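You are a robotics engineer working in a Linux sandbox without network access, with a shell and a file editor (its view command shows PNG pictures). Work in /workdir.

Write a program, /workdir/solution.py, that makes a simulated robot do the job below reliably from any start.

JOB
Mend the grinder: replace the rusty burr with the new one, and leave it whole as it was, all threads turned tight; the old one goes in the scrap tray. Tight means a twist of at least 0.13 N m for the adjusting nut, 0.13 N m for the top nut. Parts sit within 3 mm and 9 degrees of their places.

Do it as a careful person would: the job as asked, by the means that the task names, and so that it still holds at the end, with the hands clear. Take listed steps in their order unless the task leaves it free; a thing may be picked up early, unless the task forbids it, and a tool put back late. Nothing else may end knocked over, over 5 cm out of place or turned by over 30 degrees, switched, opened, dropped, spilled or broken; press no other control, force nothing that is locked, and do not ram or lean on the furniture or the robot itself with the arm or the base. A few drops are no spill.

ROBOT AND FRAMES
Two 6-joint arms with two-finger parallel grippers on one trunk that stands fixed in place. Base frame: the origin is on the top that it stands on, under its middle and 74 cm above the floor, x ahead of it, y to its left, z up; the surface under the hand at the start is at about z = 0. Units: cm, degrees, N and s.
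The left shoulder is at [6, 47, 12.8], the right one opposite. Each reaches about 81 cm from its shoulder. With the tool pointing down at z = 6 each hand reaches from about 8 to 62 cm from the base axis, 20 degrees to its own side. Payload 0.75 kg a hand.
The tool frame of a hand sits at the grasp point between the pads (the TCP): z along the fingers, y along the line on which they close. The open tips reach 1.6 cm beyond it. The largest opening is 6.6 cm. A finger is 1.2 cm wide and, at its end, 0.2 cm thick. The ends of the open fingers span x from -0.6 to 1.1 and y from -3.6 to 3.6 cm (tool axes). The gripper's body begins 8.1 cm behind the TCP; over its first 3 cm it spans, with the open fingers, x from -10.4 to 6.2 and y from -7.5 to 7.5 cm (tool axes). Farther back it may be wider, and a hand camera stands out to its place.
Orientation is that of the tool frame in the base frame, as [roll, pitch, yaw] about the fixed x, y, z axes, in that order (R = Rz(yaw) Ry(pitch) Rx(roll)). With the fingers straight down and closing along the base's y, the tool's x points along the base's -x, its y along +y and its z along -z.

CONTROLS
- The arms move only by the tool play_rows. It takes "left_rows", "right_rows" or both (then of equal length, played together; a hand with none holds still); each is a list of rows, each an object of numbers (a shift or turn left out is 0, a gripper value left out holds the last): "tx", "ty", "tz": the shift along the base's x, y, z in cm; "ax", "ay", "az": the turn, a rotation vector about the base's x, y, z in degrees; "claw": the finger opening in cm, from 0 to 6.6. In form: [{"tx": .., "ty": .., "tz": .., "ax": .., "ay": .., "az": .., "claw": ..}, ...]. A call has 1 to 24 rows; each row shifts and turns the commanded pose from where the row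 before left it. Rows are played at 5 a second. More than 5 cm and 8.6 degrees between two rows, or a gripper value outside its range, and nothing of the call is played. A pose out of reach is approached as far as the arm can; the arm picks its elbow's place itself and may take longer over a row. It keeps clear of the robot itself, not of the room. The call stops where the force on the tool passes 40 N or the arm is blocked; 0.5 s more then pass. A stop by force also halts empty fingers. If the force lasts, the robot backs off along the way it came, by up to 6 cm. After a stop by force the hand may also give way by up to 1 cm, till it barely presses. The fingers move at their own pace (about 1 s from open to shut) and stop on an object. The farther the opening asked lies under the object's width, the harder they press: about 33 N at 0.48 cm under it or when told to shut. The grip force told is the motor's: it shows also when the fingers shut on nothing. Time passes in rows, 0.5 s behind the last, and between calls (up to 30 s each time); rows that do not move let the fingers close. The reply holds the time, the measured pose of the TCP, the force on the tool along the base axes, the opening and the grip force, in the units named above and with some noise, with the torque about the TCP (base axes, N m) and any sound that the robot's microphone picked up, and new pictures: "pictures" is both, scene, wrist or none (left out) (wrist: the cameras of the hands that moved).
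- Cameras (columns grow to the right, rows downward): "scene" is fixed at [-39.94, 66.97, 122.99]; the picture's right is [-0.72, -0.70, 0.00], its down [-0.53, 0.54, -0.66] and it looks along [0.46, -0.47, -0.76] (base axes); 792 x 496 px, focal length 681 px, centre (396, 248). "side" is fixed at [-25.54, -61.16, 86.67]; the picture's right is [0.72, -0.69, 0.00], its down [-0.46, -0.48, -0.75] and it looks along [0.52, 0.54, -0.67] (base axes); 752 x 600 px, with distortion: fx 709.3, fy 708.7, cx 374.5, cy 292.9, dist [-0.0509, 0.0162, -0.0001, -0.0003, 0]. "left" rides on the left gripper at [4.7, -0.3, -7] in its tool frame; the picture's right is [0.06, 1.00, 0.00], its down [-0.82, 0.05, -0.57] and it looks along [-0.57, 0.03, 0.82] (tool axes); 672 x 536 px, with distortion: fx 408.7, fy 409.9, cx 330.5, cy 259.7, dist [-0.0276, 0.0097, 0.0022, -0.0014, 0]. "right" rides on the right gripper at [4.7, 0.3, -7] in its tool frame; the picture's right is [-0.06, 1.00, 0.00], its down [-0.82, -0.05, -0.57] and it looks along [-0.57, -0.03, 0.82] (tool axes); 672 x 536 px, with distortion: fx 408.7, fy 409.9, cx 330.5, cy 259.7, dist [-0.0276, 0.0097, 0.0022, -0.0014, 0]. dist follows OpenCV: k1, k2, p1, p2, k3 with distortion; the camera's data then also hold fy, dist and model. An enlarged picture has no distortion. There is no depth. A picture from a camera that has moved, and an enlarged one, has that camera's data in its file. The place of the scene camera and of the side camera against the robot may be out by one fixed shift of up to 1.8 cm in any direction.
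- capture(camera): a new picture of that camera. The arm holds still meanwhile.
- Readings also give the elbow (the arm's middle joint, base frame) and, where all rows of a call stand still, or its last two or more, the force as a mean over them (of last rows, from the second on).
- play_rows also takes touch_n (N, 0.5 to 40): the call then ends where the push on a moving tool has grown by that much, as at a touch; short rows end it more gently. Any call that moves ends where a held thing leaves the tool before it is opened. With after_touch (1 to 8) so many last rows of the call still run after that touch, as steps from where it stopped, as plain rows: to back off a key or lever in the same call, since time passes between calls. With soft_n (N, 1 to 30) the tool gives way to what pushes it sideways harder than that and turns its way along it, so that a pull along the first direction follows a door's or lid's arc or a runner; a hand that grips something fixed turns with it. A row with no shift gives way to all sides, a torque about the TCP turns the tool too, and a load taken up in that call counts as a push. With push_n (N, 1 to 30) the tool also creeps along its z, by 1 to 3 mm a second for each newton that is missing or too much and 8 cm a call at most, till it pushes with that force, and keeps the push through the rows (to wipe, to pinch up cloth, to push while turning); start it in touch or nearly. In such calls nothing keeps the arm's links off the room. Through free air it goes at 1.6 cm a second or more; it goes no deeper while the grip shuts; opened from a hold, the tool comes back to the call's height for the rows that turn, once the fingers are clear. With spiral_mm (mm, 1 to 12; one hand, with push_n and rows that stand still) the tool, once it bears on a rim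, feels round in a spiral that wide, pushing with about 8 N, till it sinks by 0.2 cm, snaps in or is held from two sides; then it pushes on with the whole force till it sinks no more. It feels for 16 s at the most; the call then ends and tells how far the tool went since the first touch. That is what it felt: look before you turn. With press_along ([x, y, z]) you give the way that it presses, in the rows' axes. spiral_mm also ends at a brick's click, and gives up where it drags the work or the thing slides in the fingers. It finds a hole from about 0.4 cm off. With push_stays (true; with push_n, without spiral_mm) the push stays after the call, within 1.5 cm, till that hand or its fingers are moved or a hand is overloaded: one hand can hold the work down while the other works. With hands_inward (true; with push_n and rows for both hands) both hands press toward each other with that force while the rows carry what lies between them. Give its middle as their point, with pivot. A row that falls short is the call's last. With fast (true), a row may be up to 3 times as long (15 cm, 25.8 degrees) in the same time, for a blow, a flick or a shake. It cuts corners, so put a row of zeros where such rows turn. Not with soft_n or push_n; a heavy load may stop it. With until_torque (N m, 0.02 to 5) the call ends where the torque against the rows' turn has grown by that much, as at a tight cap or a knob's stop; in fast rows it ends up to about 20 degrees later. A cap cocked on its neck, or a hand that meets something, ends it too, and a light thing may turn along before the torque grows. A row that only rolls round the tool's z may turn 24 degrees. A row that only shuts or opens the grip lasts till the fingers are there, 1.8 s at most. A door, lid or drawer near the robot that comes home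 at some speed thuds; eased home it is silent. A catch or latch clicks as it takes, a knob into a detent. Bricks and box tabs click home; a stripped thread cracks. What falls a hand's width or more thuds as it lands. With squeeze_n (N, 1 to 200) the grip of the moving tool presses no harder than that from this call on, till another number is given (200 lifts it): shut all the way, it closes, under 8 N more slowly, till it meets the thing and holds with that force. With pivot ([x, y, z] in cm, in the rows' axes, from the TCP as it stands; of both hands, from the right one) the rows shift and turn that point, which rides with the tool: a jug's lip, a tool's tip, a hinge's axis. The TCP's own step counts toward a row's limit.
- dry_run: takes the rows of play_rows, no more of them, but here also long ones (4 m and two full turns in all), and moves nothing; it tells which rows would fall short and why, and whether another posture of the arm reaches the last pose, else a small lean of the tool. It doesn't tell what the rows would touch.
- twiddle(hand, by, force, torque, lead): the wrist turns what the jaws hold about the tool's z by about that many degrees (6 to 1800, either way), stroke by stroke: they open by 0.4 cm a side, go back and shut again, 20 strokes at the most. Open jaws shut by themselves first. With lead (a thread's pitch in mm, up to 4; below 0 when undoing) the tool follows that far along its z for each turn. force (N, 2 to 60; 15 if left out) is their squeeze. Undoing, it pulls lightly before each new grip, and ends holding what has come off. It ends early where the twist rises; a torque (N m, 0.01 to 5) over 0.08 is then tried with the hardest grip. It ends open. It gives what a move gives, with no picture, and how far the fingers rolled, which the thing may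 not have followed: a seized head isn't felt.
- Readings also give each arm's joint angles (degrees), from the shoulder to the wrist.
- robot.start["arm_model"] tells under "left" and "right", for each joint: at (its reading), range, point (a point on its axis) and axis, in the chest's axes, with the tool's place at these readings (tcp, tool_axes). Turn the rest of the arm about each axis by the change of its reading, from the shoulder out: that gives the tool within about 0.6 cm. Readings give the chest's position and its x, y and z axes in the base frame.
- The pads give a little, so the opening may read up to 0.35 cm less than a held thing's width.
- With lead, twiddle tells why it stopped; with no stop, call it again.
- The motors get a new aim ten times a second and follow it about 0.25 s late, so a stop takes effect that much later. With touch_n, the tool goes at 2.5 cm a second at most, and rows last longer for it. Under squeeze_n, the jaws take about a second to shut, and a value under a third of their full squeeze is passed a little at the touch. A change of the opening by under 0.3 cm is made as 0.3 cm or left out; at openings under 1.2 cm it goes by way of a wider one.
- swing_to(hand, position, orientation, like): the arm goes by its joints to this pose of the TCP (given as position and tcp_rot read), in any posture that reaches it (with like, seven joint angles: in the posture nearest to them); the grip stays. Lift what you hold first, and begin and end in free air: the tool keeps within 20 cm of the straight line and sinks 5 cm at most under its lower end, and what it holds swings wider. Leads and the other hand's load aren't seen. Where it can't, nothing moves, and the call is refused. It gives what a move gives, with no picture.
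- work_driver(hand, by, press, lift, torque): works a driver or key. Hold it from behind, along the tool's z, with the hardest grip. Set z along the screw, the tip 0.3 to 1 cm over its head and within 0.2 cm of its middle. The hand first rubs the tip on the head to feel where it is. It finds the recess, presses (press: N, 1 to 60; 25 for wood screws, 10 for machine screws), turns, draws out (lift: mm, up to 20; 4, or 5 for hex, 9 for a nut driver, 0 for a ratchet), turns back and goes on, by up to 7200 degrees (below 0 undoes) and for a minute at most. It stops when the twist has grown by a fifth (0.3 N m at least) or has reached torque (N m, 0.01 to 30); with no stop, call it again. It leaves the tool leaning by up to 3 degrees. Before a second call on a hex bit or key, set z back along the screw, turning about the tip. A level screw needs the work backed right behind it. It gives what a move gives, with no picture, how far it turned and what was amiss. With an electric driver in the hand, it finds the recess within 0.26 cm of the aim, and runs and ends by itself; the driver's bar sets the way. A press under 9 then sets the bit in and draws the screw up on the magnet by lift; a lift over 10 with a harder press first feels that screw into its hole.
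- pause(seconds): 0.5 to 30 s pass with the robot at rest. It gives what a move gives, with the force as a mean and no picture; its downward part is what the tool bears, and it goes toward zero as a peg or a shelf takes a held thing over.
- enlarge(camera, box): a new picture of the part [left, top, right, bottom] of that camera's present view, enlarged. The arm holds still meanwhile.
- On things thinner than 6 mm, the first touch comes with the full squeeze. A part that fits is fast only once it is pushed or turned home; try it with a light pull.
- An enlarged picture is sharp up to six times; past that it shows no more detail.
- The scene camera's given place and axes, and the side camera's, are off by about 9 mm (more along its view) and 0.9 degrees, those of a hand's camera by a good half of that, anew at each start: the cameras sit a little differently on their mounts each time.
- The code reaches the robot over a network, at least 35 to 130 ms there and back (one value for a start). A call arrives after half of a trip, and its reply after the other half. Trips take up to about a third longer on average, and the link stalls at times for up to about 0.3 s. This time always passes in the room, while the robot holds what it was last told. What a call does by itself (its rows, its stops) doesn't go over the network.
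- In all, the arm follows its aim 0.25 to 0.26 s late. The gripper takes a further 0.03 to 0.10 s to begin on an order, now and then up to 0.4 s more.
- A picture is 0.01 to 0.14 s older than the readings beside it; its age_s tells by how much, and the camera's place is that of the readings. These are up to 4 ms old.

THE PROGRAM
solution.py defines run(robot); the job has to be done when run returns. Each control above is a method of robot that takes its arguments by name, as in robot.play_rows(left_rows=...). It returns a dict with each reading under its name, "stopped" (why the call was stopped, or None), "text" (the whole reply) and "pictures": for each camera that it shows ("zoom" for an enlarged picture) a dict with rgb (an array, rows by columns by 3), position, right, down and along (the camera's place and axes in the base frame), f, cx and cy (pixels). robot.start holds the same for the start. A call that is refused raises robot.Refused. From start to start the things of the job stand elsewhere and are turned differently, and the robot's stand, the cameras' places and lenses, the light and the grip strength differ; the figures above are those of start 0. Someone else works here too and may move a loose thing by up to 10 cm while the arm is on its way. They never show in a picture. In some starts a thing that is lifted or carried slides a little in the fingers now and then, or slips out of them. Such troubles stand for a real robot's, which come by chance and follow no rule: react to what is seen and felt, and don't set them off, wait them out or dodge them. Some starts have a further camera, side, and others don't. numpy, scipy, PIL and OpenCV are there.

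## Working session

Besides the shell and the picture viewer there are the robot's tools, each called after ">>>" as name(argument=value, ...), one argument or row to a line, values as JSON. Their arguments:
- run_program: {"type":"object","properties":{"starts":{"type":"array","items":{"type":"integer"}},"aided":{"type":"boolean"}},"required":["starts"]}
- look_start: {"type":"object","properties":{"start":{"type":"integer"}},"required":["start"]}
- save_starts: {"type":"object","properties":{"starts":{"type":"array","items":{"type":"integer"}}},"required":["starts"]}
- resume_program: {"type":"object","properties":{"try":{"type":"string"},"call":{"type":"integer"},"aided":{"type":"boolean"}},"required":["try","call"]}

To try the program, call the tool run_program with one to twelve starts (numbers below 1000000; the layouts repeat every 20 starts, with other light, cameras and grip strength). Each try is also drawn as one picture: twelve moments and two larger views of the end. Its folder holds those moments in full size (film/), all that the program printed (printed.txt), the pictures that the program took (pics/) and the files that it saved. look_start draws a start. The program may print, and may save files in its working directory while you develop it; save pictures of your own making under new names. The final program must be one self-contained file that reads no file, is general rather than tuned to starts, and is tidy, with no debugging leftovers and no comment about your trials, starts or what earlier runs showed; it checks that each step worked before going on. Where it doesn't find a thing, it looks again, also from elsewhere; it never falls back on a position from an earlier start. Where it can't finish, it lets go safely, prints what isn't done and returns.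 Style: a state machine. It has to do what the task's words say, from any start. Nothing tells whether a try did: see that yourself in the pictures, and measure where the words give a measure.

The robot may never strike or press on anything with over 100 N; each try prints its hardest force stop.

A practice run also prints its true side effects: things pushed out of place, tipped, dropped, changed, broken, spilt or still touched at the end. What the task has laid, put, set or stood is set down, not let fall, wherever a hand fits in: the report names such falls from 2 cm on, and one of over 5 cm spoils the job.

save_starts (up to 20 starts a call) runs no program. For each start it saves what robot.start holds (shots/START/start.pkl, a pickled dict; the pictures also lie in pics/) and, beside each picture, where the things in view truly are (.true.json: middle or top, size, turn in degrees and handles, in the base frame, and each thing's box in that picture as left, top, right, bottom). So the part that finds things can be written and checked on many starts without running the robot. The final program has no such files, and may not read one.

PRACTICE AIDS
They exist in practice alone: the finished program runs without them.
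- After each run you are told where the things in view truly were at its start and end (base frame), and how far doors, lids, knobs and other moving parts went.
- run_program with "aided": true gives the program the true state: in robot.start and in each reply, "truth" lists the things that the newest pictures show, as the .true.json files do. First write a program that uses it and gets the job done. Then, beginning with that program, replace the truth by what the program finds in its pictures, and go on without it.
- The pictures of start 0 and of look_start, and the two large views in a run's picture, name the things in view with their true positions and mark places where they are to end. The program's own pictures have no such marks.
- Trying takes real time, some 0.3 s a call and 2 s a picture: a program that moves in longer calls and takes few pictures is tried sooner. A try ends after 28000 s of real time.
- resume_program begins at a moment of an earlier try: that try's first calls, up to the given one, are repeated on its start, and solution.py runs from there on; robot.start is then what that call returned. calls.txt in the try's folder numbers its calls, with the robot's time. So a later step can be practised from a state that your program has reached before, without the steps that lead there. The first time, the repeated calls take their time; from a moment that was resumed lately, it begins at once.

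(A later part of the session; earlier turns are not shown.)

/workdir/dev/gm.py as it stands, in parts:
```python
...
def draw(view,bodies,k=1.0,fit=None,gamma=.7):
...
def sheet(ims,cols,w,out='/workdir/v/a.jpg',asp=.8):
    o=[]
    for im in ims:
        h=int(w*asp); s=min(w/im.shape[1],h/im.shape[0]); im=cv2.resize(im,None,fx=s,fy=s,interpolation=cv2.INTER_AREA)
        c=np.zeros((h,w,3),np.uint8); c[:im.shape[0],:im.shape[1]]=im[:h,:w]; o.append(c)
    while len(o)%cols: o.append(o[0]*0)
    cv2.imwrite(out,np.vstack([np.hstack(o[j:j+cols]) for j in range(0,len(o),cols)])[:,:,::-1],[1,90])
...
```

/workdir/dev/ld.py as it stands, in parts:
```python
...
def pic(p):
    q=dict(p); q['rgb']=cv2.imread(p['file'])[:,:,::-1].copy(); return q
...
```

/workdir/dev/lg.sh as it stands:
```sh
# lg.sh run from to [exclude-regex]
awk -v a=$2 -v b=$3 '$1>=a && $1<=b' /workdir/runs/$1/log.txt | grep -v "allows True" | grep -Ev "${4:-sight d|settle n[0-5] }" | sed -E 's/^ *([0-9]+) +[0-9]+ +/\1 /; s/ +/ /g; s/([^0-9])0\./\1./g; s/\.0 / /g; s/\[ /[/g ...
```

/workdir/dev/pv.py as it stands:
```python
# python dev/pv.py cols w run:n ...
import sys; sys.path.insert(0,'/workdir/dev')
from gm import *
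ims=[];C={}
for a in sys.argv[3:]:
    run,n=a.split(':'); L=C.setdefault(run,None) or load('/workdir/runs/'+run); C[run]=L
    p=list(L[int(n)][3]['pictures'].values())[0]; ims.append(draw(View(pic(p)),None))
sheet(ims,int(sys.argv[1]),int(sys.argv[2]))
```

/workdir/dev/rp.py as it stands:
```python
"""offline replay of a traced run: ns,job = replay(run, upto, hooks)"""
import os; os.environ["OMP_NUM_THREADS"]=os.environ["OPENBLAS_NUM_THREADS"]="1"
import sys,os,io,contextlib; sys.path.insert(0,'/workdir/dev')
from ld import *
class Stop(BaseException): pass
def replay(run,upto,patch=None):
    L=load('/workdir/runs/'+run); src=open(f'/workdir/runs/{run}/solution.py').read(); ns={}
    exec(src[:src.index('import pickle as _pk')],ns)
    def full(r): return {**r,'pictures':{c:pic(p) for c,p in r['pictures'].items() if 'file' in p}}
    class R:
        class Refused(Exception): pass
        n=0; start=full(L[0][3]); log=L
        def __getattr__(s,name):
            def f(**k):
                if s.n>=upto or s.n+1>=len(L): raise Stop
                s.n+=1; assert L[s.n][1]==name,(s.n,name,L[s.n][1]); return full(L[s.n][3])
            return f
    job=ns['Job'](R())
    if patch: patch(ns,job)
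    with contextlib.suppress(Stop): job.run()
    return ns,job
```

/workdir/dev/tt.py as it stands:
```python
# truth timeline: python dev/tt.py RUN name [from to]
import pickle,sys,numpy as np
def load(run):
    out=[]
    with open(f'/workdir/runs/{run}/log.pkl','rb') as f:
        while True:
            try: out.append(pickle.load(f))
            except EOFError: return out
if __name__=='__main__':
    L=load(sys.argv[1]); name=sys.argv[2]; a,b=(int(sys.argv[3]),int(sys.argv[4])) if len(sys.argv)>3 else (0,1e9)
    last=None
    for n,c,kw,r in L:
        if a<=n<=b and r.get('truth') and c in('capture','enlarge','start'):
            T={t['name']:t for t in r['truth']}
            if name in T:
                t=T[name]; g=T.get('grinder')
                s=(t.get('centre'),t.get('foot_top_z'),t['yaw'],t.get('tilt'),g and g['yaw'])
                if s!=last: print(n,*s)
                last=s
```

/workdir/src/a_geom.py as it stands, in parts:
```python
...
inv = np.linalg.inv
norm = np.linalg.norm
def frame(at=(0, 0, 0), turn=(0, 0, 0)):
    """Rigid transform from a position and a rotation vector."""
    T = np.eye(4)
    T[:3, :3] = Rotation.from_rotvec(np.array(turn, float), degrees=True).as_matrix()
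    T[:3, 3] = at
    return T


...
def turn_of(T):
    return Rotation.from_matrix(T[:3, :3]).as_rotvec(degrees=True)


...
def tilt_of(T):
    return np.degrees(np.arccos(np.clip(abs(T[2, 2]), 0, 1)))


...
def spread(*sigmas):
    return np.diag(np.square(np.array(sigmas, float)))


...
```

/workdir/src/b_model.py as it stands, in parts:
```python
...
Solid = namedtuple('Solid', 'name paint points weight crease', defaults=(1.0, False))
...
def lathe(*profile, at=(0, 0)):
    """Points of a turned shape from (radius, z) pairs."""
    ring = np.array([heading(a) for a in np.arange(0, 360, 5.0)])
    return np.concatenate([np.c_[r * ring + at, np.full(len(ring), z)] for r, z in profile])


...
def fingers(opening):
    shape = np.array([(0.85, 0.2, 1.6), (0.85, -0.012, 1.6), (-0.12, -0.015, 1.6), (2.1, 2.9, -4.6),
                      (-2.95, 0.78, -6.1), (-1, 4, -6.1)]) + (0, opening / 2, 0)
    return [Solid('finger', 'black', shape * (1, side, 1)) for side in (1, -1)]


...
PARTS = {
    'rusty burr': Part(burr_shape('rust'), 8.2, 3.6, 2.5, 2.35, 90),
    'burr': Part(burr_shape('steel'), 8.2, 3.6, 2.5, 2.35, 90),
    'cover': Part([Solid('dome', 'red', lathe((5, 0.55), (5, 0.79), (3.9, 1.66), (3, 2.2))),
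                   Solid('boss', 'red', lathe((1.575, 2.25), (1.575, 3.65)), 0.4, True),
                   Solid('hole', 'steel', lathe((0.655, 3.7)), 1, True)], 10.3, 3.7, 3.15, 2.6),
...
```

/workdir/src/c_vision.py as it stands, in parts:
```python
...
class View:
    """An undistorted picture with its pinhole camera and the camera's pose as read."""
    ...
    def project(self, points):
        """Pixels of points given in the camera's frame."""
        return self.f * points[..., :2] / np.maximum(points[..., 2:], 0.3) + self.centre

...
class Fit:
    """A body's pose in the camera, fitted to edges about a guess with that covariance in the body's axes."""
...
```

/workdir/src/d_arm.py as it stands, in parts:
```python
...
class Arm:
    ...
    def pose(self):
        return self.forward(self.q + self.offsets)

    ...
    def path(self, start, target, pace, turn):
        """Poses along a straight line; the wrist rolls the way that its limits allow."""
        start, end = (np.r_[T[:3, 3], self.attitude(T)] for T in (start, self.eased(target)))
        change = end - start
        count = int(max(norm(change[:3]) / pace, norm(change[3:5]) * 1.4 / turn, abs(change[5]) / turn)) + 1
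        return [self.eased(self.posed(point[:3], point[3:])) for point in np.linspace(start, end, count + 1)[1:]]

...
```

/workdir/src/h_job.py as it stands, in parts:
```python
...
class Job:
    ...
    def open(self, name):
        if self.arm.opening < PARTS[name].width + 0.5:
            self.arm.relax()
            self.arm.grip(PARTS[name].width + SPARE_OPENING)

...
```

```bash
cd /workdir && python - <<'E'
import sys,re,numpy as np; sys.path.insert(0,'/workdir/dev')
from tt import load
for s in (0,8,13,14,4,7,9,1):
    run=f'023_start{s}'; L=load(run)
    def gy(n,step):
        while not(L[n][1]=='capture'): n+=step
        return [(t['yaw'],t['centre'][:2]) for t in L[n][3]['truth'] if t['name']=='grinder'][0]
    for l in open(f'runs/{run}/log.txt'):
        if 'tighten True' in l or ('tighten' in l and s==7 and l.startswith('1079')):
            n=int(l.split()[0]); side='left' if 'left_rows' in L[n-4][2] or 'left_rows' in L[n-3][2] else 'right'
            k=n
            while 'claw' not in str(L[k][2]): k-=1
            F=np.array([L[j][3][side+'_wrist_force'] for j in range(k,n+1)]); P=np.array([L[j][3][side+'_position'] for j in range(k,n+1)])
            a,b=gy(n,-1),gy(n,1)
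            print(s,n,side[0],'g%.0f'%L[n][3][side+'_grip_force'],'F0',F[:3].mean(0).round(0),'Fend',F[-4:].mean(0).round(0),'dP',(P[-1]-P[0]).round(2),'grinder',b[0]-a[0],np.subtract(b[1],a[1]).round(1))
L=load('023_start7')
for n in list(range(1069,1081))+list(range(1084,1093)):
    r=L[n][3]
    if 'left_moment' in r: print(n,L[n][1][:5],r['left_wrist_force'],r['left_moment'],r['left_opening'],r['left_position'],r['left_joint angles'][-1])
E
```

```text
0 933 l g32 F0 [-1.  1. -0.] Fend [-2.  1.  0.] dP [-0.02  0.05 -0.08] grinder 0.0 [0. 0.]
0 1323 l g33 F0 [ 1. -3.  0.] Fend [ 0. -2.  0.] dP [ 0.01  0.03 -0.05] grinder 0.0 [0. 0.]
8 1087 r g31 F0 [2. 3. 2.] Fend [-0. -1. -5.] dP [-0.19  0.05 -0.05] grinder 0.0 [0. 0.]
8 1735 r g33 F0 [ 2.  3. -1.] Fend [6. 7. 4.] dP [ 0.02 -0.14 -0.06] grinder -2.0 [ 0.1 -0.2]
13 889 r g30 F0 [-0.  1. -2.] Fend [-0. -0.  0.] dP [-0.08 -0.05 -0.03] grinder 0.0 [0. 0.]
13 1227 r g32 F0 [ 1.  1. -0.] Fend [1. 2. 4.] dP [ 0.    0.   -0.05] grinder 0.0 [0. 0.]
14 957 l g26 F0 [-0.  1.  0.] Fend [-0.  2. -0.] dP [ 0.09  0.15 -0.07] grinder 0.0 [0. 0.]
14 1472 l g27 F0 [ 1. -4.  2.] Fend [ 1. -3.  0.] dP [-0.02  0.   -0.07] grinder 0.0 [0. 0.]
4 904 l g33 F0 [-2.  1. -0.] Fend [-1. -1. -0.] dP [ 0.03  0.03 -0.09] grinder 0.0 [0. 0.]
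4 1265 l g33 F0 [ 2. -2.  0.] Fend [ 1. -2. -0.] dP [-0.05 -0.05 -0.09] grinder 0.0 [0. 0.]
7 1079 l g24 F0 [ 1. -2. -0.] Fend [-2.  2. -3.] dP [-0.45 -0.07 -0.04] grinder -9.0 [-0.6  0.4]
7 1091 l g24 F0 [ 1. -4.  1.] Fend [ 0. -1. -0.] dP [0.05 0.11 0.01] grinder 0.0 [0. 0.]
7 1482 l g25 F0 [ 0. -4.  3.] Fend [-0. -2. -0.] dP [-0.02 -0.02  0.  ] grinder 0.0 [0.  0.1]
9 992 l g27 F0 [ 0. -0.  1.] Fend [0. 0. 2.] dP [-0.04  0.01 -0.09] grinder 0.0 [0. 0.]
9 1376 l g28 F0 [ 0. -0.  0.] Fend [-0. -1.  0.] dP [ 0.01 -0.02 -0.07] grinder 0.0 [0. 0.]
1 975 l g33 F0 [-1.  1. -0.] Fend [-2.  2. -1.] dP [-0.04 -0.03  0.01] grinder 0.0 [0. 0.]
1 1347 l g34 F0 [-0.  0.  0.] Fend [-1.  1.  0.] dP [ 0.05  0.06 -0.06] grinder 0.0 [0.1 0. ]
1069 play_ [-1.4, -2.0, -0.8] [0.08, -0.06, 0.08] 4.08 [16.41, 0.95, 15.59] 21.3
1070 play_ [-0.2, -3.8, -2.9] [0.08, -0.03, 0.02] 4.08 [16.39, 0.95, 15.58] 13.4
1071 play_ [-2.2, -1.0, -1.1] [-0.19, -0.05, 0.14] 4.08 [16.34, 0.98, 15.59] 6.2
1072 play_ [-1.5, 2.0, -1.8] [-0.03, -0.16, 0.21] 4.08 [16.38, 1.03, 15.6] 3.5
1073 pause [-1.1, 0.6, -1.5] [-0.07, -0.18, 0.23] 4.08 [16.39, 1.04, 15.6] 3.4
1074 pause [-1.8, 1.5, -1.0] [-0.1, -0.16, 0.23] 4.08 [16.39, 1.04, 15.6] 3.3
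1075 pause [-1.3, 0.6, -0.2] [-0.05, -0.09, 0.17] 4.08 [16.4, 1.04, 15.59] 3.1
1076 play_ [-1.7, 2.4, -3.6] [-0.14, -0.19, 0.15] 4.08 [16.45, 1.08, 15.57] 0.0
1077 pause [-1.8, 2.6, -3.3] [-0.14, -0.18, 0.17] 4.08 [16.45, 1.09, 15.57] -0.1
1078 pause [-2.0, 2.2, -3.5] [-0.12, -0.2, 0.15] 4.08 [16.45, 1.09, 15.57] -0.1
1079 pause [-1.4, 2.5, -3.5] [-0.13, -0.12, 0.13] 4.08 [16.46, 1.1, 15.57] -0.2
1080 play_ [-1.2, 1.4, 1.4] [-0.04, -0.37, 0.06] 4.08 [16.43, 1.13, 15.55] -0.1
1084 play_ [1.7, -6.5, 0.0] [-0.1, 0.0, -0.03] 5.59 [16.38, 1.35, 15.59] 160.7
1085 play_ [1.7, -5.9, -0.3] [-0.13, -0.22, 0.0] 4.06 [16.32, 1.43, 15.58] 160.8
1086 play_ [0.9, -5.8, 3.0] [0.18, 0.0, 0.0] 4.06 [16.32, 1.44, 15.58] 160.8
1087 play_ [1.2, -1.7, 1.1] [-0.15, 0.0, 0.08] 4.03 [16.33, 1.48, 15.58] 158.6
1088 play_ [0.1, -1.0, -0.1] [-0.02, -0.01, 0.49] 4.03 [16.37, 1.54, 15.59] 153.5
1089 pause [-0.4, -1.3, -0.5] [-0.01, -0.02, 0.46] 4.0 [16.37, 1.54, 15.59] 153.4
1090 pause [1.1, -0.2, -0.1] [0.01, -0.08, 0.47] 4.0 [16.37, 1.54, 15.59] 153.3
1091 pause [1.0, -0.7, 0.4] [0.02, -0.01, 0.47] 4.0 [16.37, 1.54, 15.59] 153.2
1092 play_ [1.5, -4.5, 3.4] [0.18, -0.04, 0.02] 4.0 [16.37, 1.54, 15.58] 153.2
```

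```bash
cd /workdir
cat v/h1.txt v/h2.txt; ps aux | grep harv | head -3; grep -l -i "crack" runs/023_*/log.pkl; python - <<'E'
import sys,re,collections; sys.path.insert(0,'/workdir/dev')
from tt import load
for s in (0,8,13,14,4,7,9,1):
    L=load(f'023_start{s}')
    print(s,[(n,v) for n,c,kw,r in L for k,v in r.items() if 'sound' in k or 'hear' in k][:8])
m=L[0][3]['arm_model']['left']; print(m['range'],m['at'],m['axis'])
E
bash dev/lg.sh 023_start9 150 200 "sight d|settle n|creep"
```

```text
Trouble: the top nut is not where it was.
Trouble: the left arm did not get through (stopped in row 4 (left hand): the torque grew by the amount asked; the commanded pose is now the measured one).
Trouble: the left arm did not get through (stopped in row 4 (left hand): the torque grew by the amount asked; the commanded pose is now the measured one).
Trouble: the top nut is not where it was.
The grinder is whole with its new burr, both nuts are tight, and the rusty burr is in the tray.
023_start7 69
Trouble: the right arm did not get through (stopped in row 7 (right hand): the held thing left the tool; the commanded pose is now the measured one).
Trouble: the right arm did not get through (stopped in row 1 (right hand): the held thing left the tool; the commanded pose is now the measured one).
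Trouble: the collar is not where it was.
Trouble: the crank is not where it was.
Trouble: the crank is not where it was.
Trouble: the crank is not where it was.
Trouble: the crank is not where it was.
Trouble: the right arm did not get through (stopped in row 4 (right hand): the held thing left the tool; the commanded pose is now the measured one).
The grinder is whole with its new burr, both nuts are tight, and the rusty burr is in the tray.
023_start8 80
Trouble: the top nut is not where it was.
The grinder is whole with its new burr, both nuts are tight, and the rusty burr is in the tray.
023_start0 75
Trouble: the left arm did not get through (stopped in row 8 (left hand): the held thing left the tool; the commanded pose is now the measured one).
Trouble: the crank is not where it was.
The grinder is whole with its new burr, both nuts are tight, and the rusty burr is in the tray.
023_start14 71
agent     6727  0.0  0.0   4320  2640 ?        S    02:48   0:00 grep harv
0 []
8 []
13 []
14 [(721, 'thud')]
4 []
7 []
9 []
1 []
[[-175.0, 175.0], [-104.0, 70.0], [0.0, 0.0], [2.0, 178.0], [-175.0, 175.0], [-105.0, 126.0], [-175.0, 175.0]] [48.95, -1.29, 0.01, 69.18, 0.02, 112.93, 48.82] [[0.0, 0.0, -1.0], [0.7541, 0.6568, 0.0], [0.0, 0.0, 0.0], [0.7541, 0.6568, 0.0], [-0.6085, 0.6987, -0.3764], [0.7542, 0.6567, -0.0003], [0.0096, -0.0106, 0.9999]]
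152 rise -.02 T[[18.9, 16.5] z y-134 t0] T[[19.1, 16.4] z19.7 y-145 t0] .89/262
153 hold d[-.05 .05 -.02 .51 .48 .] on [-.05 .05 19.6] y-0 t.5 T[[19.1, 16.4] z19.7 y-144 t0] .82/44
153 -- lift_off left grinder [19.36 16.3 225.47] T[[18.9, 16.5] z y-134 t0] 
153 == park top nut
156 -- park left Trouble('the left arm did not get through (stopped in row 6 (left hand): the held thing left the tool; the commanded pose is now the measured one)') grinder [
156 == recover top nut
158 -- recover left grinder [19.36 16.3 225.47] T[[18.9, 16.5] z y-134 t0] 
158 == take_stock crank
162 gauge crank 16.20 T[[16.0, 13.3] z15.2 y-134 t6] .70/103 .74/106
162 -- take_stock left grinder [19.41 16.34 225.44] T[[18.9, 16.5] z y-134 t0] 
162 == search crank
166 spot top nut r36 False [14.23 15.5 .] y-161 t d[. . . -.] T[[-17.0, 12.4] z y123 t0] .31/16
169 spot top nut r36 False [14.23 15.5 .] y-161 t d[. . . -.] T[[-17.0, 12.4] z y123 t0] .50/14
172 spot top nut r36 False [14.23 15.5 .] y-161 t d[. . . -.] T[[-17.0, 12.4] z y123 t0] .36/14
176 spot top nut r36 False [14.23 15.5 .] y-161 t d[. . . -.] T[[-17.0, 12.4] z y123 t0] .57/14
179 spot top nut r36 False [14.23 15.5 .] y-161 t d[. . . -.] T[[-17.0, 12.4] z y123 t0] .54/13
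182 spot top nut r36 False [14.23 15.5 .] y-161 t d[. . . -.] T[[-17.0, 12.4] z y123 t0] .43/14
186 spot top nut r36 False [14.23 15.5 .] y-161 t d[. . . -.] T[[-17.0, 12.4] z y123 t0] .69/13
189 spot top nut r36 [-16.49 12.21 -.05] y-161 t d[30.17 -6.68 -.05 .08] T[[-17.0, 12.4] z y123 t0] 1.00/15
189 -- search left grinder [19.41 16.34 225.44] T[[18.9, 16.5] z y-134 t0] 
189 == lift_off crank
200 gauge crank 16.13 T[[16.0, 13.3] z15.2 y-134 t6] .83/171
```

```bash
cd /workdir && cat > dev/cs.py <<'E'
import os; os.environ["OMP_NUM_THREADS"]=os.environ["OPENBLAS_NUM_THREADS"]="1"
import sys,pickle,glob; sys.path.insert(0,'/workdir/dev')
from gm import *
_L={}
def log(run):
    if run not in _L: _L[run]=load('/workdir/runs/'+run)
    return _L[run]
def cases(pat='*'):
    out=[]
    for f in sorted(glob.glob(f'/workdir/v/cases_{pat}.pkl')): out+=pickle.load(open(f,'rb'))
    for c in out:
        if 'front' in c: c['front']=[([Solid(*x) for x in a],b) for a,b in c['front']]
    return out
def view(c,dn=0):
    L=log(c['run']); n=c['n']+dn
    while not L[n][3]['pictures']: n-=1
    return View(pic(list(L[n][3]['pictures'].values())[0]))
E
cat > dev/t8.py <<'E'
from cs import *
C=[c for c in cases() if c['kind']=='spot' and c['reach']==2 and c['name']=='top nut']
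ims=[]
for c in C:
    v=view(c); sh=PARTS['top nut'].shape; r=[]
    for reach in (7,14):
        f=Fit(v,sh,inv(c['camera'])@c['last'],spread(.4,.4,.25,.5,.5,10),reach,before=c['front']); r.append(f.support)
    print(c['run'],c['n'],c['ok'],np.round(r,2))
    p=v.project(f.pose[:3,3]+f.pose[:3,2]); im=draw(v,None,4,f); x,y=(p*4).astype(int); ims.append(im[max(0,y-300):y+300,max(0,x-300):x+300])
sheet(ims[:15],5,320,asp=1)
E
cd dev && python t8.py
```

```text
023_start0 166 True [0.69 0.76]
023_start0 1043 True [0.77 0.77]
023_start0 1050 False [0.69 0.62]
023_start0 1089 True [0.72 0.72]
023_start0 1095 True [0.74 0.74]
023_start13 161 True [0.76 0.76]
023_start13 988 True [0.82 0.82]
023_start13 994 True [0.77 0.81]
023_start14 169 True [0.83 0.83]
023_start14 1189 True [0.83 0.81]
023_start14 1196 True [0.68 0.66]
023_start7 170 False [0.77 0.73]
023_start7 1202 True [0.8  0.78]
023_start7 1208 False [0.05 0.03]
023_start7 1247 True [0.9 0.9]
023_start7 1255 True [0.7 0.7]
023_start8 270 True [0.86 0.84]
023_start8 1425 True [0.9 0.9]
023_start8 1431 True [0.73 0.71]
023_start8 1480 True [0.89 0.89]
023_start8 1486 True [0.74 0.72]
```

View /workdir/v/a.jpg

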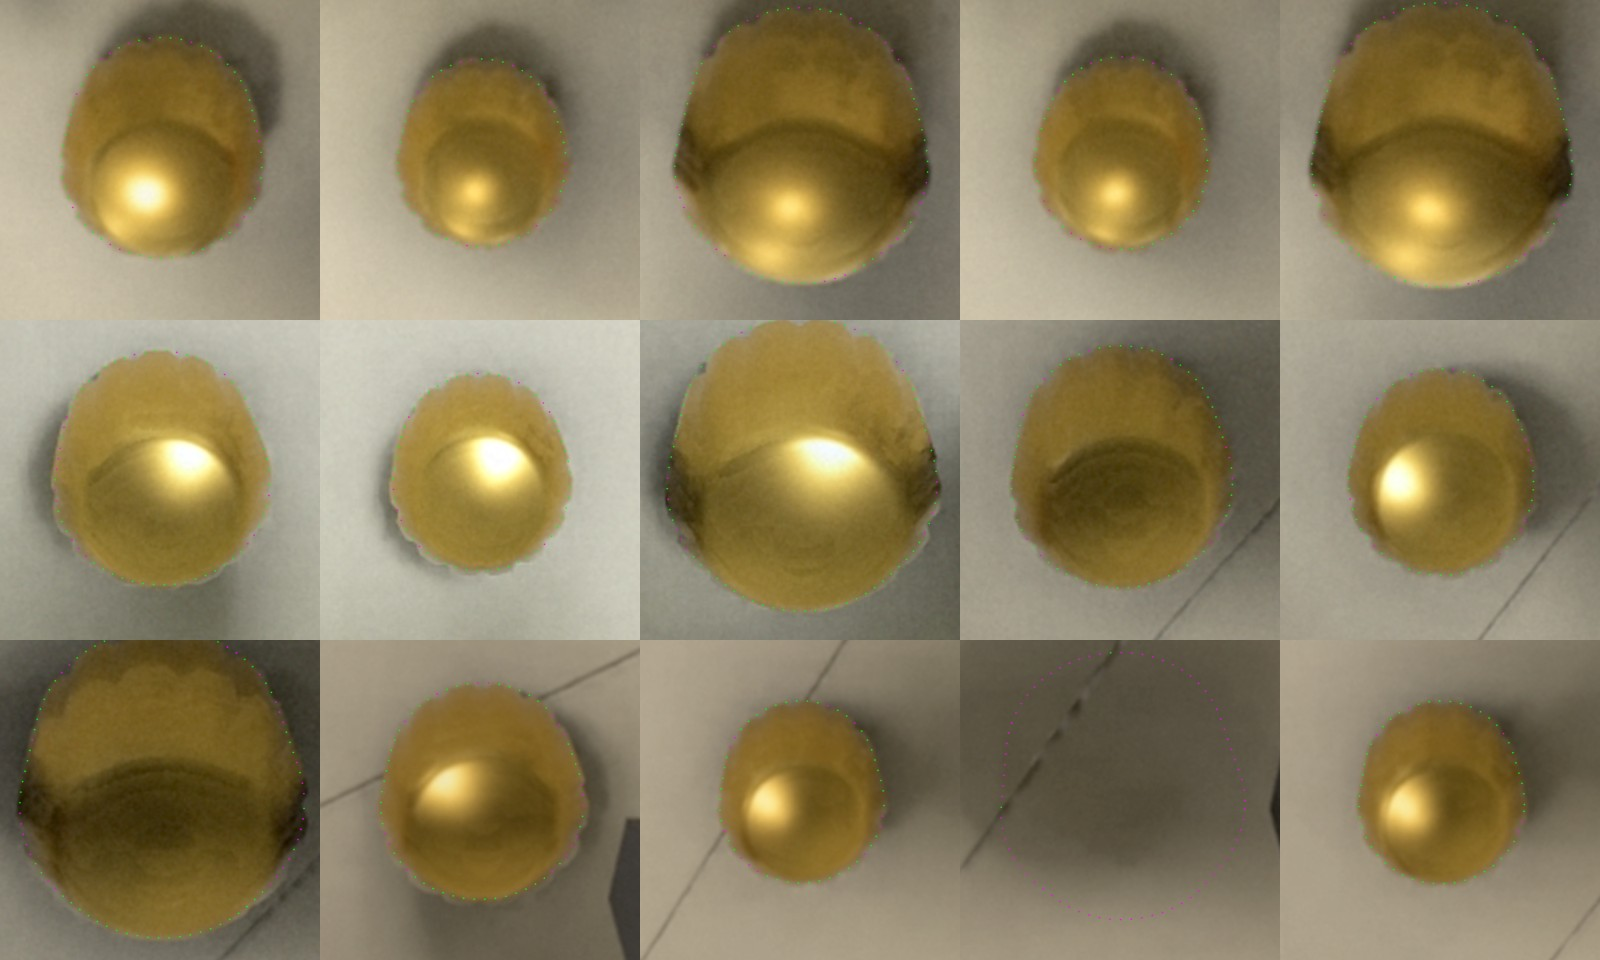

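```bash
cd /workdir/dev && cat > t9.py <<'E'
from cs import *
PADS=np.array([.25,0,1.1])
C=[c for c in cases() if c['kind']=='hold' and c['name']=='top nut' and c['truth']]
V=[view(c) for c in C]
def shape(r0,z0=1.28,w=1):
    return [Solid('wall','brass',lathe((1.25,0),(1.25,z0))),Solid('dome','brass',lathe((r0,z0),(r0-.04,z0+.25),(0.85,1.76),(0.45,1.97)),w,True)]
def squared(h):
    return frame(PADS,(np.degrees(np.arcsin(h[1,2]))*-1,0,0))@frame(-PADS)@h
def ev(sh,sq,show=False):
    E=[];S=[];ims=[]
    for c,v in zip(C,V):
        h=c['hold']; P=spread(.3,.3,.3,4,4,4)
        if sq:
            h=squared(h); R=np.kron(np.eye(2),h[:3,:3]); P=R.T@spread(.3,.3,.3,sq,4,4)@R
            assert abs(h[1,2])<2e-3,h[1,2]
        f=Fit(v,sh,inv(c['mount'])@h,P,14,before=[(fingers(c['opening']),inv(c['mount']))])
        T=c['tool']@c['mount']@f.pose; E.append(tilt_of(T)-c['truth']['tilt']); S.append(f.support)
        if show:
            p=v.project(f.pose[:3,3]+f.pose[:3,2]); im=draw(v,None,4,f); x,y=(p*4).astype(int); ims.append(im[max(0,y-300):y+300,max(0,x-300):x+300])
    E=np.abs(E); print('err',np.percentile(E,[50,75,90,100]).round(1),'sup',np.percentile(S,[0,25,50]).round(2))
    if show: sheet(ims[::3][:10],5,320,asp=1)
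if __name__=='__main__':
    print(len(C),[c['truth']['tilt'] for c in C])
    for sq in (0,1): ev(PARTS['top nut'].shape,sq)
    for r0,z0 in ((1.0,1.28),(1.1,1.28),(1.15,1.28),(1.1,1.15),(1.1,1.4),(1.2,1.28)):
        print(r0,z0,end=' '); ev(shape(r0,z0),1,show=(r0,z0)==(1.1,1.28))
E
python t9.py
```

```text
39 [0, 1, 0, 9, 2, 0, 2, 0, 1, 2, 0, 1, 0, 1, 2, 0, 4, 0, 10, 2, 0, 2, 0, 0, 1, 0, 7, 1, 1, 2, 0, 1, 0, 3, 1, 0, 0, 1, 1]
err [0.7 1.4 2.7 8.4] sup [0.63 0.75 0.79]
err [0.7 1.2 1.9 8.5] sup [0.58 0.76 0.8 ]
1.0 1.28 err [ 2.5  3.8  6.8 11.3] sup [0.42 0.51 0.57]
1.1 1.28 err [0.9 1.9 4.1 8.7] sup [0.58 0.62 0.66]
1.15 1.28 err [1.2 3.  5.1 9.6] sup [0.55 0.64 0.66]
1.1 1.15 err [0.8 2.1 4.1 8.8] sup [0.58 0.63 0.64]
1.1 1.4 err [0.7 1.9 4.2 7.9] sup [0.55 0.64 0.67]
1.2 1.28 err [3.7 4.5 7.1 9.1] sup [0.43 0.63 0.67]
```

View /workdir/v/a.jpg

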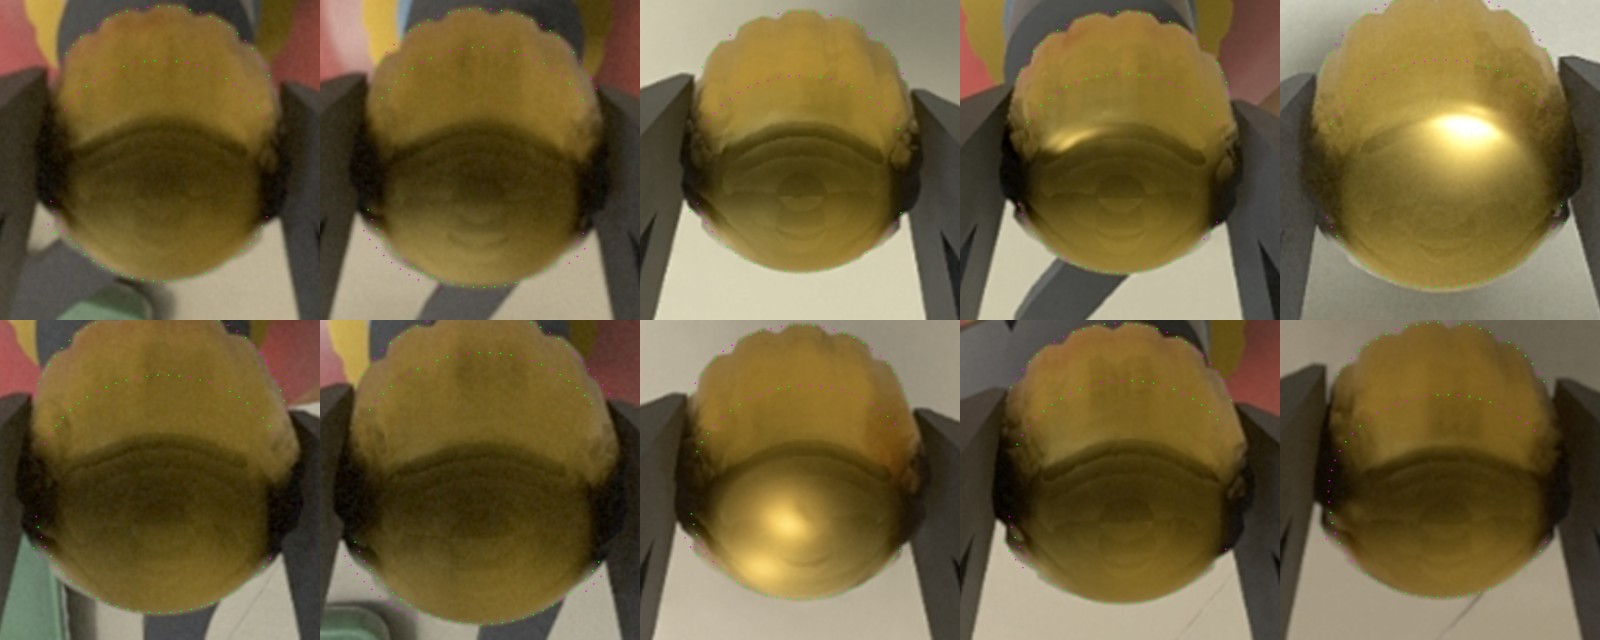

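```bash
cd /workdir/dev && cat > t10.py <<'E'
from cs import *
for c in cases():
    if c['kind']=='hold' and c['truth']:
        D=c['after']@inv(c['hold']); r=turn_of(D)
        if norm(r[:2])>2.5: print(c['run'][4:],c['n'],c['name'],c['closely'],'tool-axes turn',r.round(1),'shift',(c['after']-c['hold'])[:3,3].round(2),'est',tilt_of(c['tool']@c['after']).round(1),'true',c['truth']['tilt'])
E
python t10.py
```

```text
start0 197 crank False tool-axes turn [0.4 5.2 0.1] shift [0.06 0.05 0.05] est 5.5 true 6
start0 1007 crank False tool-axes turn [0.1 2.6 0.5] shift [ 0.03 -0.    0.  ] est 3.4 true 3
start0 1105 top nut False tool-axes turn [ 0.2 -9.4  0.2] shift [ 0.02  0.02 -0.15] est 9.3 true 0
start0 1110 top nut False tool-axes turn [-0.7 11.6  0.2] shift [0.02 0.01 0.19] est 11.8 true 9
start0 1115 top nut True tool-axes turn [1.4 3.4 0.4] shift [-0.01 -0.01  0.13] est 3.5 true 2
start1 178 crank False tool-axes turn [-0.3  5.2  0. ] shift [ 0.06 -0.05 -0.03] est 5.2 true 5
start1 1120 top nut False tool-axes turn [ 2.3 -1.1  0.1] shift [-0.02 -0.02  0.01] est 2.6 true 1
start13 189 crank False tool-axes turn [-0.1  5.1 -0. ] shift [ 0.03 -0.02  0.01] est 5.3 true 5
start13 195 crank False tool-axes turn [ 0.2  5.  -0. ] shift [ 0.08 -0.   -0.  ] est 4.9 true 5
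start13 1007 top nut False tool-axes turn [-0.   2.5 -0. ] shift [-0.    0.    0.02] est 2.4 true 1
start14 150 top nut False tool-axes turn [2.8 0.6 0.4] shift [-0.04 -0.05  0.09] est 2.6 true 0
start14 155 top nut False tool-axes turn [-3.1 -0.2  0.3] shift [ 0.03  0.04 -0.05] est 3.2 true 4
start14 197 crank False tool-axes turn [-0.4  4.7  0.1] shift [ 0.02 -0.    0.03] est 5.1 true 5
start14 770 adjusting nut True tool-axes turn [ 0.1  4.1 -1.7] shift [-0.16  0.03  0.08] est 4.0 true 178
start14 788 adjusting nut True tool-axes turn [ 0.3 -2.5  0.4] shift [ 0.2  -0.04 -0.16] est 2.8 true 178
start14 1113 crank False tool-axes turn [-0.4  3.1  0.2] shift [0.04 0.   0.01] est 3.0 true 3
start14 1157 crank False tool-axes turn [-0.3  6.4  0. ] shift [ 0.07 -0.01 -0.  ] est 7.0 true 7
start14 1203 top nut False tool-axes turn [ -0.5 -10.   -0.3] shift [ 0.05 -0.06 -0.29] est 9.9 true 0
start14 1208 top nut False tool-axes turn [ 2.1 10.4  0.1] shift [-0.04 -0.01  0.28] est 11.0 true 10
start14 1212 top nut True tool-axes turn [-1.9  2.6 -0.2] shift [0.02 0.03 0.04] est 3.3 true 2
start4 178 crank False tool-axes turn [-0.3  5.3 -0.1] shift [0.03 0.01 0.  ] est 5.2 true 5
start7 152 top nut False tool-axes turn [-2.5 -7.  -0.1] shift [-0.06 -0.02 -0.08] est 7.4 true 0
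start7 232 crank False tool-axes turn [-0.   4.8  0. ] shift [0.01 0.06 0.02] est 4.9 true 5
start7 1274 top nut True tool-axes turn [ 1.1  2.4 -0.4] shift [ 0.02 -0.01  0.01] est 2.6 true 2
start8 300 crank False tool-axes turn [-0.6  5.3  0. ] shift [0.03 0.01 0.01] est 5.9 true 6
start8 898 adjusting nut False tool-axes turn [ 0.1  3.8 -0.3] shift [ 0.03 -0.    0.32] est 2.9 true 3
start9 221 crank False tool-axes turn [-0.2  5.  -0.1] shift [-0.01  0.01  0.04] est 5.1 true 5
start9 1164 top nut True tool-axes turn [-0.1  4.1 -0.5] shift [0.01 0.01 0.08] est 4.8 true 1
```

```bash
cd /workdir && cat dev/sub.py && cat src/e_calib.py && cat dev/mock.py
```

```text
def sub(f,a,b):
    f='/workdir/src/'+f if '/' not in f else f
    s=open(f).read(); assert s.count(a)==1,(f,a,s.count(a)); open(f,'w').write(s.replace(a,b))
# ---------------------------------------------------------------- calibration

class Calibration:
    """Kalman filter over both arms' joint offsets and camera mounts and the grinder's place."""

    def __init__(self, arms):
        self.arms = arms
        self.mounts = [arm.mount for arm in arms]
        self.state = np.zeros(27)
        self.covariance = spread(*[1.2, 1.5, 2, 3, 2.5, 4, 0.05, 0.05, 0.06, 0.15, 0.15, 0.15] * 2, 2, 2, 10)
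        self.postures = [arm.q for arm in arms]

    @property
    def grinder(self):
        return upright(*self.state[24:26], 0, self.state[26])

    def place_grinder(self, pose, sigma):
        self.state[24:] = *pose[:2, 3], yaw_of(pose)
        self.covariance[24:], self.covariance[:, 24:] = 0, 0
        self.loosen(sigma, 4 * sigma)

    def loosen(self, shift, turn):
        """The grinder may have been moved by about that much."""
        self.covariance[24:, 24:] += spread(shift, shift, turn)

    def set_mount(self, arm, mount):
        self.mounts[self.arms.index(arm)] = arm.mount = mount

    def camera(self, arm, state):
        k = self.arms.index(arm)
        own = state[12 * k:12 * k + 12]
        return arm.forward(arm.q + own[:6]) @ self.mounts[k] @ frame(own[6:9], own[9:])

    def expected(self, arm, state):
        return inv(self.camera(arm, state)) @ upright(*state[24:26], 0, state[26])

    def predict(self, arm):
        """The grinder's pose in the arm's camera, and its covariance."""
        k = self.arms.index(arm)
        travel = np.minimum(np.abs(arm.q - self.postures[k]) / 30, 1)
        self.covariance[12 * k:12 * k + 6, 12 * k:12 * k + 6] += np.diag(0.03 ** 2 + 0.08 ** 2 * travel)
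        self.postures[k] = arm.q
        pose = self.expected(arm, self.state)
        slopes = jacobian(lambda x: twist_of(inv(pose) @ self.expected(arm, x)), self.state)
        return pose, slopes @ self.covariance @ slopes.T

    def update(self, arm, fit):
        weight = inv(np.eye(6) + fit.information @ spread(0.01, 0.01, 0.02, 0.05, 0.05, 0.1)) @ fit.information
        prior, state = inv(self.covariance), self.state.copy()

        def misfit(x):
            return twist_of(inv(fit.pose) @ self.expected(arm, x))

        for _ in range(2):
            slopes = jacobian(misfit, state)
            normal = prior + slopes.T @ weight @ slopes
            state -= np.linalg.solve(normal, prior @ (state - self.state) + slopes.T @ weight @ misfit(state))
        self.state, self.covariance = state, inv(normal)
        for k, each in enumerate(self.arms):
            own = state[12 * k:12 * k + 12]
            each.offsets, each.mount = own[:6], self.mounts[k] @ frame(own[6:9], own[9:])


"""cheap offline stand-in for the robot: python dev/mock.py START"""
import sys,glob,json,pickle,time,os
os.environ['OMP_NUM_THREADS']=os.environ['OPENBLAS_NUM_THREADS']='1'
exec('\n'.join(open(f).read() for f in sorted(glob.glob('/workdir/src/*.py'))))
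cv2.setNumThreads(1); np.set_printoptions(precision=2,suppress=True,linewidth=200)
class Mock:
    class Refused(Exception): pass
    def __init__(s,n):
        s.start=pickle.load(open(f'/workdir/shots/{n}/start.pkl','rb')); s.rng=np.random.default_rng(n); T={}
        for f in glob.glob(f'/workdir/shots/{n}/pics/*.true.json'): T.update({t['name']:t for t in json.load(open(f))['things']})
        s.G=upright(*T['top nut']['centre'][:2],0,T['grinder']['yaw'])
        s.P={k:s.G@upright(0,0,PARTS[k].seat) for k in ['rusty burr',*UPPER_PARTS]}
        s.P['burr']=upright(*T['burr']['centre'][:2],0,T['burr']['yaw']); s.P['tray']=upright(*T['boxmill scrap']['top'][:2],0,T['boxmill scrap']['yaw'])
        l=T.get('leaflet',dict(centre=[55,25],yaw=-90)); s.L=upright(*l['centre'][:2],0,l['yaw'])
        s.leaf=Solid('leaf','white',apply(s.L,[(x,y,z) for x in(-21,21) for y,z in((-9.6,0),(9.6,0),(2,26.5))])); PAINT['white']=(200,200,195)
        s.leafpts=apply(s.L,[(x,-9.6+11.6*t,26.5*t) for x in np.linspace(-21,21,22) for t in np.linspace(0,1,14)])
        s.A={k:Arm(s,k) for k in('left','right')}; s.t=0; s.calls=0; s.pics=0; s.held=None; s.tw=0; s.warned=set(); s.wind={}
        for a in s.A.values():
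            a.offsets=s.rng.normal(0,[.8,1,1.3,2,1.7,2.5]); a.nominal=a.mount; a.mount=a.mount@frame(s.rng.normal(0,.3,3),s.rng.normal(0,.3,3)); a.cmd=a.forward(a.aim); a.f=0; a.gf=0
    def axis(s,k): return norm((s.P[k]-s.G)[:2,3])<1
    def floor(s,k):
        p=inv(s.G)@s.P[k]; e=norm(p[:2,3]); part=PARTS[k]
        if e<1: return part.seat+part.thread if e<.12 and (not part.period or abs(wrap(yaw_of(p),90))<6) or p[2,3]<part.seat+part.thread+.5 else part.seat+part.thread+1.2
        return TRAY_FLOOR*(norm((s.P[k]-s.P['tray'])[:2,3])<5)
    def warn(s,k,t):
        if k not in s.warned: s.warned.add(k); print('   !!',k,t,'t=%.0f'%s.t)
    def reply(s,**x):
        r=dict(time=s.t,stopped=None,text='',pictures={}); s.calls+=1
        for k,a in s.A.items():
            T=a.forward(a.q); r.update({k+'_position':T[:3,3].tolist(),k+'_tcp_rot':Rotation.from_matrix(T[:3,:3]).as_euler('xyz',degrees=True).tolist(),k+'_joint angles':np.insert(a.q,2,0).tolist(),
              k+'_wrist_force':[0,0,a.f],k+'_moment':[0,0,s.tw],k+'_opening':a.opening,k+'_grip_force':a.gf})
        return {**r,**x}
    def step(s,a,w):
        a.cmd=a.cmd.copy(); a.cmd[:3,:3]=frame(turn=[w.get(k,0) for k in('ax','ay','az')])[:3,:3]@a.cmd[:3,:3]; a.cmd[:3,3]+=[w.get(k,0) for k in('tx','ty','tz')]
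        a.aim=a.solve(a.cmd,a.aim)
        return norm(twist_of(inv(a.cmd)@a.forward(a.aim)))<.05 and np.all((a.aim>a.limits[:,0])&(a.aim<a.limits[:,1]))
    def play_rows(s,left_rows=None,right_rows=None,**o):
        a=s.A['left' if left_rows else 'right']; rows=left_rows or right_rows; assert len(rows)<=24; s.t+=.5+.2*len(rows); s.tw=0
        for w in rows:
            if not s.step(a,w): return s.reply(text='out of reach')
            before=a.pose; a.q=np.clip(a.q,a.aim-BAND,a.aim+BAND); a.f=0
            if 'claw' in w:
                s.t+=1; a.opening=w['claw']; a.gf=0
                if s.held and s.held[0] is a:
                    k=s.held[1]; s.held=None
                    if k not in s.wind:
                        z=s.floor(k); d=s.P[k][2,3]-z; s.P[k]=upright(*s.P[k][:2,3],z,yaw_of(s.P[k]))
                        if d>.3: print('   !! fall',k,d)
                    if s.axis(k): s.P[k][:2,3]=s.G[:2,3]
                if w['claw']==0:
                    a.gf=33; p=apply(a.pose,(.25,0,1.55))
                    for k,part in PARTS.items():
                        d=apply(inv(s.P[k]),p)
                        if norm(d[:2])<.8 and part.tips-.35<d[2]<part.tips+.5:
                            a.opening=part.width-.1; s.held=(a,k,inv(a.pose)@s.P[k])
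                            if part.pitch and s.axis(k) and s.P[k][2,3]<part.seat+part.thread-.001: s.wind.setdefault(k,(s.P[k][2,3]-part.seat)/part.pitch*360)
            if s.held and s.held[0] is a:
                k=s.held[1]; part=PARTS[k]; turn=wrap(facing(a.pose)-facing(before))
                if part.pitch and s.axis(k) and turn<-2 and s.P[k][2,3]<part.seat+part.thread+.05: s.wind.setdefault(k,part.thread/part.pitch*360)
                if k in s.wind:
                    s.wind[k]+=turn; s.tw=.04-.01*min(s.wind[k],0); s.P[k]=s.G@upright(0,0,part.seat+np.clip(s.wind[k]/360*part.pitch,0,part.thread))
                    if s.wind[k]>part.thread/part.pitch*360: del s.wind[k]; s.held=(a,k,inv(a.pose)@s.P[k])
                else:
                    P=a.pose@s.held[2]; s.P[k]=np.c_[P[:,:3],np.r_[P[:2,3],s.P[k][2:,3]]]; z=s.floor(k); d=z-P[2,3]
                    if d>0 and turn<8: a.f=50*d; a.q=a.solve(raised(a.pose,d),a.q+a.offsets)-a.offsets
                    s.P[k]=a.pose@s.held[2]
            B=a.balls(a.pose,a.opening); gap=(norm(B[:,None,:3]-s.leafpts,axis=2).min(1)-B[:,3]).min()
            if s.held and s.held[0] is a: gap=min(gap,cKDTree(s.leafpts).query(np.concatenate([x.points for x in placed(shape_of(s.held[1]),s.P[s.held[1]])]))[0].min())
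            if gap<1.5: s.warn('leaflet %d'%gap,a.pose[:3,3])
            C=[b.balls(b.pose,b.opening) for b in s.A.values() if b is not a][0]; gap=(norm(B[:,None,:3]-C[:,:3],axis=2)-B[:,3:]-C[:,3]).min()
            if gap<2: s.warn('arms %d'%gap,a.pose[:3,3])
        return s.reply()
    def dry_run(s,left_rows=None,right_rows=None):
        a=copy(s.A['left' if left_rows else 'right']); ok=all(s.step(a,w) for w in left_rows or right_rows)
        return dict(text='ok' if ok else 'would fall short')
    def swing_to(s,hand,**k): a=s.A[hand]; a.aim=a.q.copy(); a.cmd=a.forward(a.q); return s.reply()
    def capture(s,camera,box=None):
        a=s.A[camera]; k=1 if box is None else 672/(box[2]-box[0]); o=np.array(box[:2] if box else(0,0)); s.pics+=1
        f=a.lens.f*k; c=(a.lens.centre+.5-o)*k; C=inv(a.camera); im=np.zeros((536,672,3),np.uint8); im[:]=PAINT['table']
        st={n:s.P[n][2,3] for n in sorted(PARTS,key=lambda n:s.P[n][2,3]) if s.axis(n)}; top=max([0]+[z+PARTS[n].height for n,z in st.items() if z<18.5])
        g=placed(BODY+shaft_above(0),s.G); cur=[]
        for n,z in st.items(): g+=placed(PARTS[n].shape,s.P[n])+(placed(shaft_above(z+PARTS[n].height),s.G) if n!='top nut' else [])
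        bodies=[[s.leaf],placed(TRAY,s.P['tray'])]+[placed(PARTS[n].shape,s.P[n]) for n in PARTS if n not in st and s.P[n][2,3]<3]+[TRUNK[:2],g]
        bodies+=[placed(PARTS[n].shape,s.P[n]) for n in PARTS if n not in st and s.P[n][2,3]>=3]+[placed(fingers(a.opening),a.pose)]
        for b in bodies:
            for x in b:
                p=apply(C,x.points)
                if p[:,2].max()<.5: continue
                u=cv2.convexHull((f*p[:,:2]/np.maximum(p[:,2:],.3)+c-.5).clip(-2e4,2e4).astype(np.float32))[:,0]
                sh=dict(face=1.35,hole=.55,boss=1.3,plate=1.2,box=.8).get(x.name,1)
                cv2.fillConvexPoly(im,np.round(u*16).astype(np.int32),[min(255,v*sh) for v in PAINT[x.paint]],cv2.LINE_8,4)
        im=cv2.GaussianBlur(im,(0,0),.8); R=a.forward(a.q)@a.nominal; s.last=im
        return s.reply(pictures={'zoom' if box else camera:dict(rgb=im,f=f,cx=c[0],cy=c[1],position=R[:3,3],right=R[:3,0],down=R[:3,1],along=R[:3,2])})
    def pause(s,seconds): s.t+=seconds; return s.reply()
    enlarge=capture
    def errors(s,k): return s.P[k]
if __name__=='__main__':
    M=Mock(int(sys.argv[1])); J=Job(M); t0=time.time()
    for n in 'survey search inspect unscrew lift_off fit_on screw_on park scrap pick_up recover take_stock give_up'.split():
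        def w(f=getattr(J,n),n=n):
            t=time.process_time(); h=J.scene.held
            try: return f()
            except Trouble: cv2.imwrite(f'/workdir/v/mock{sys.argv[1]}_{J.troubles}.png',M.last[:,:,::-1]); raise
            finally:
                k=h or J.scene.held or J.scene.top
                print('%-9s %-5s %-13s t=%4.0f cpu=%4.1f'%(n,J.arm.side,k,M.t,time.process_time()-t),M.P[k][:3,3] if k else '','roll %.0f tilt %.0f'%(J.arm.roll,tilt_of(J.arm.pose)),flush=True)
        setattr(J,n,w)
    J.run(); print('END calls',M.calls,'pics',M.pics,'sim %.0f'%M.t,'real %.0f'%(time.time()-t0),'troubles',J.troubles,{k:round(v) for k,v in M.wind.items()})
```

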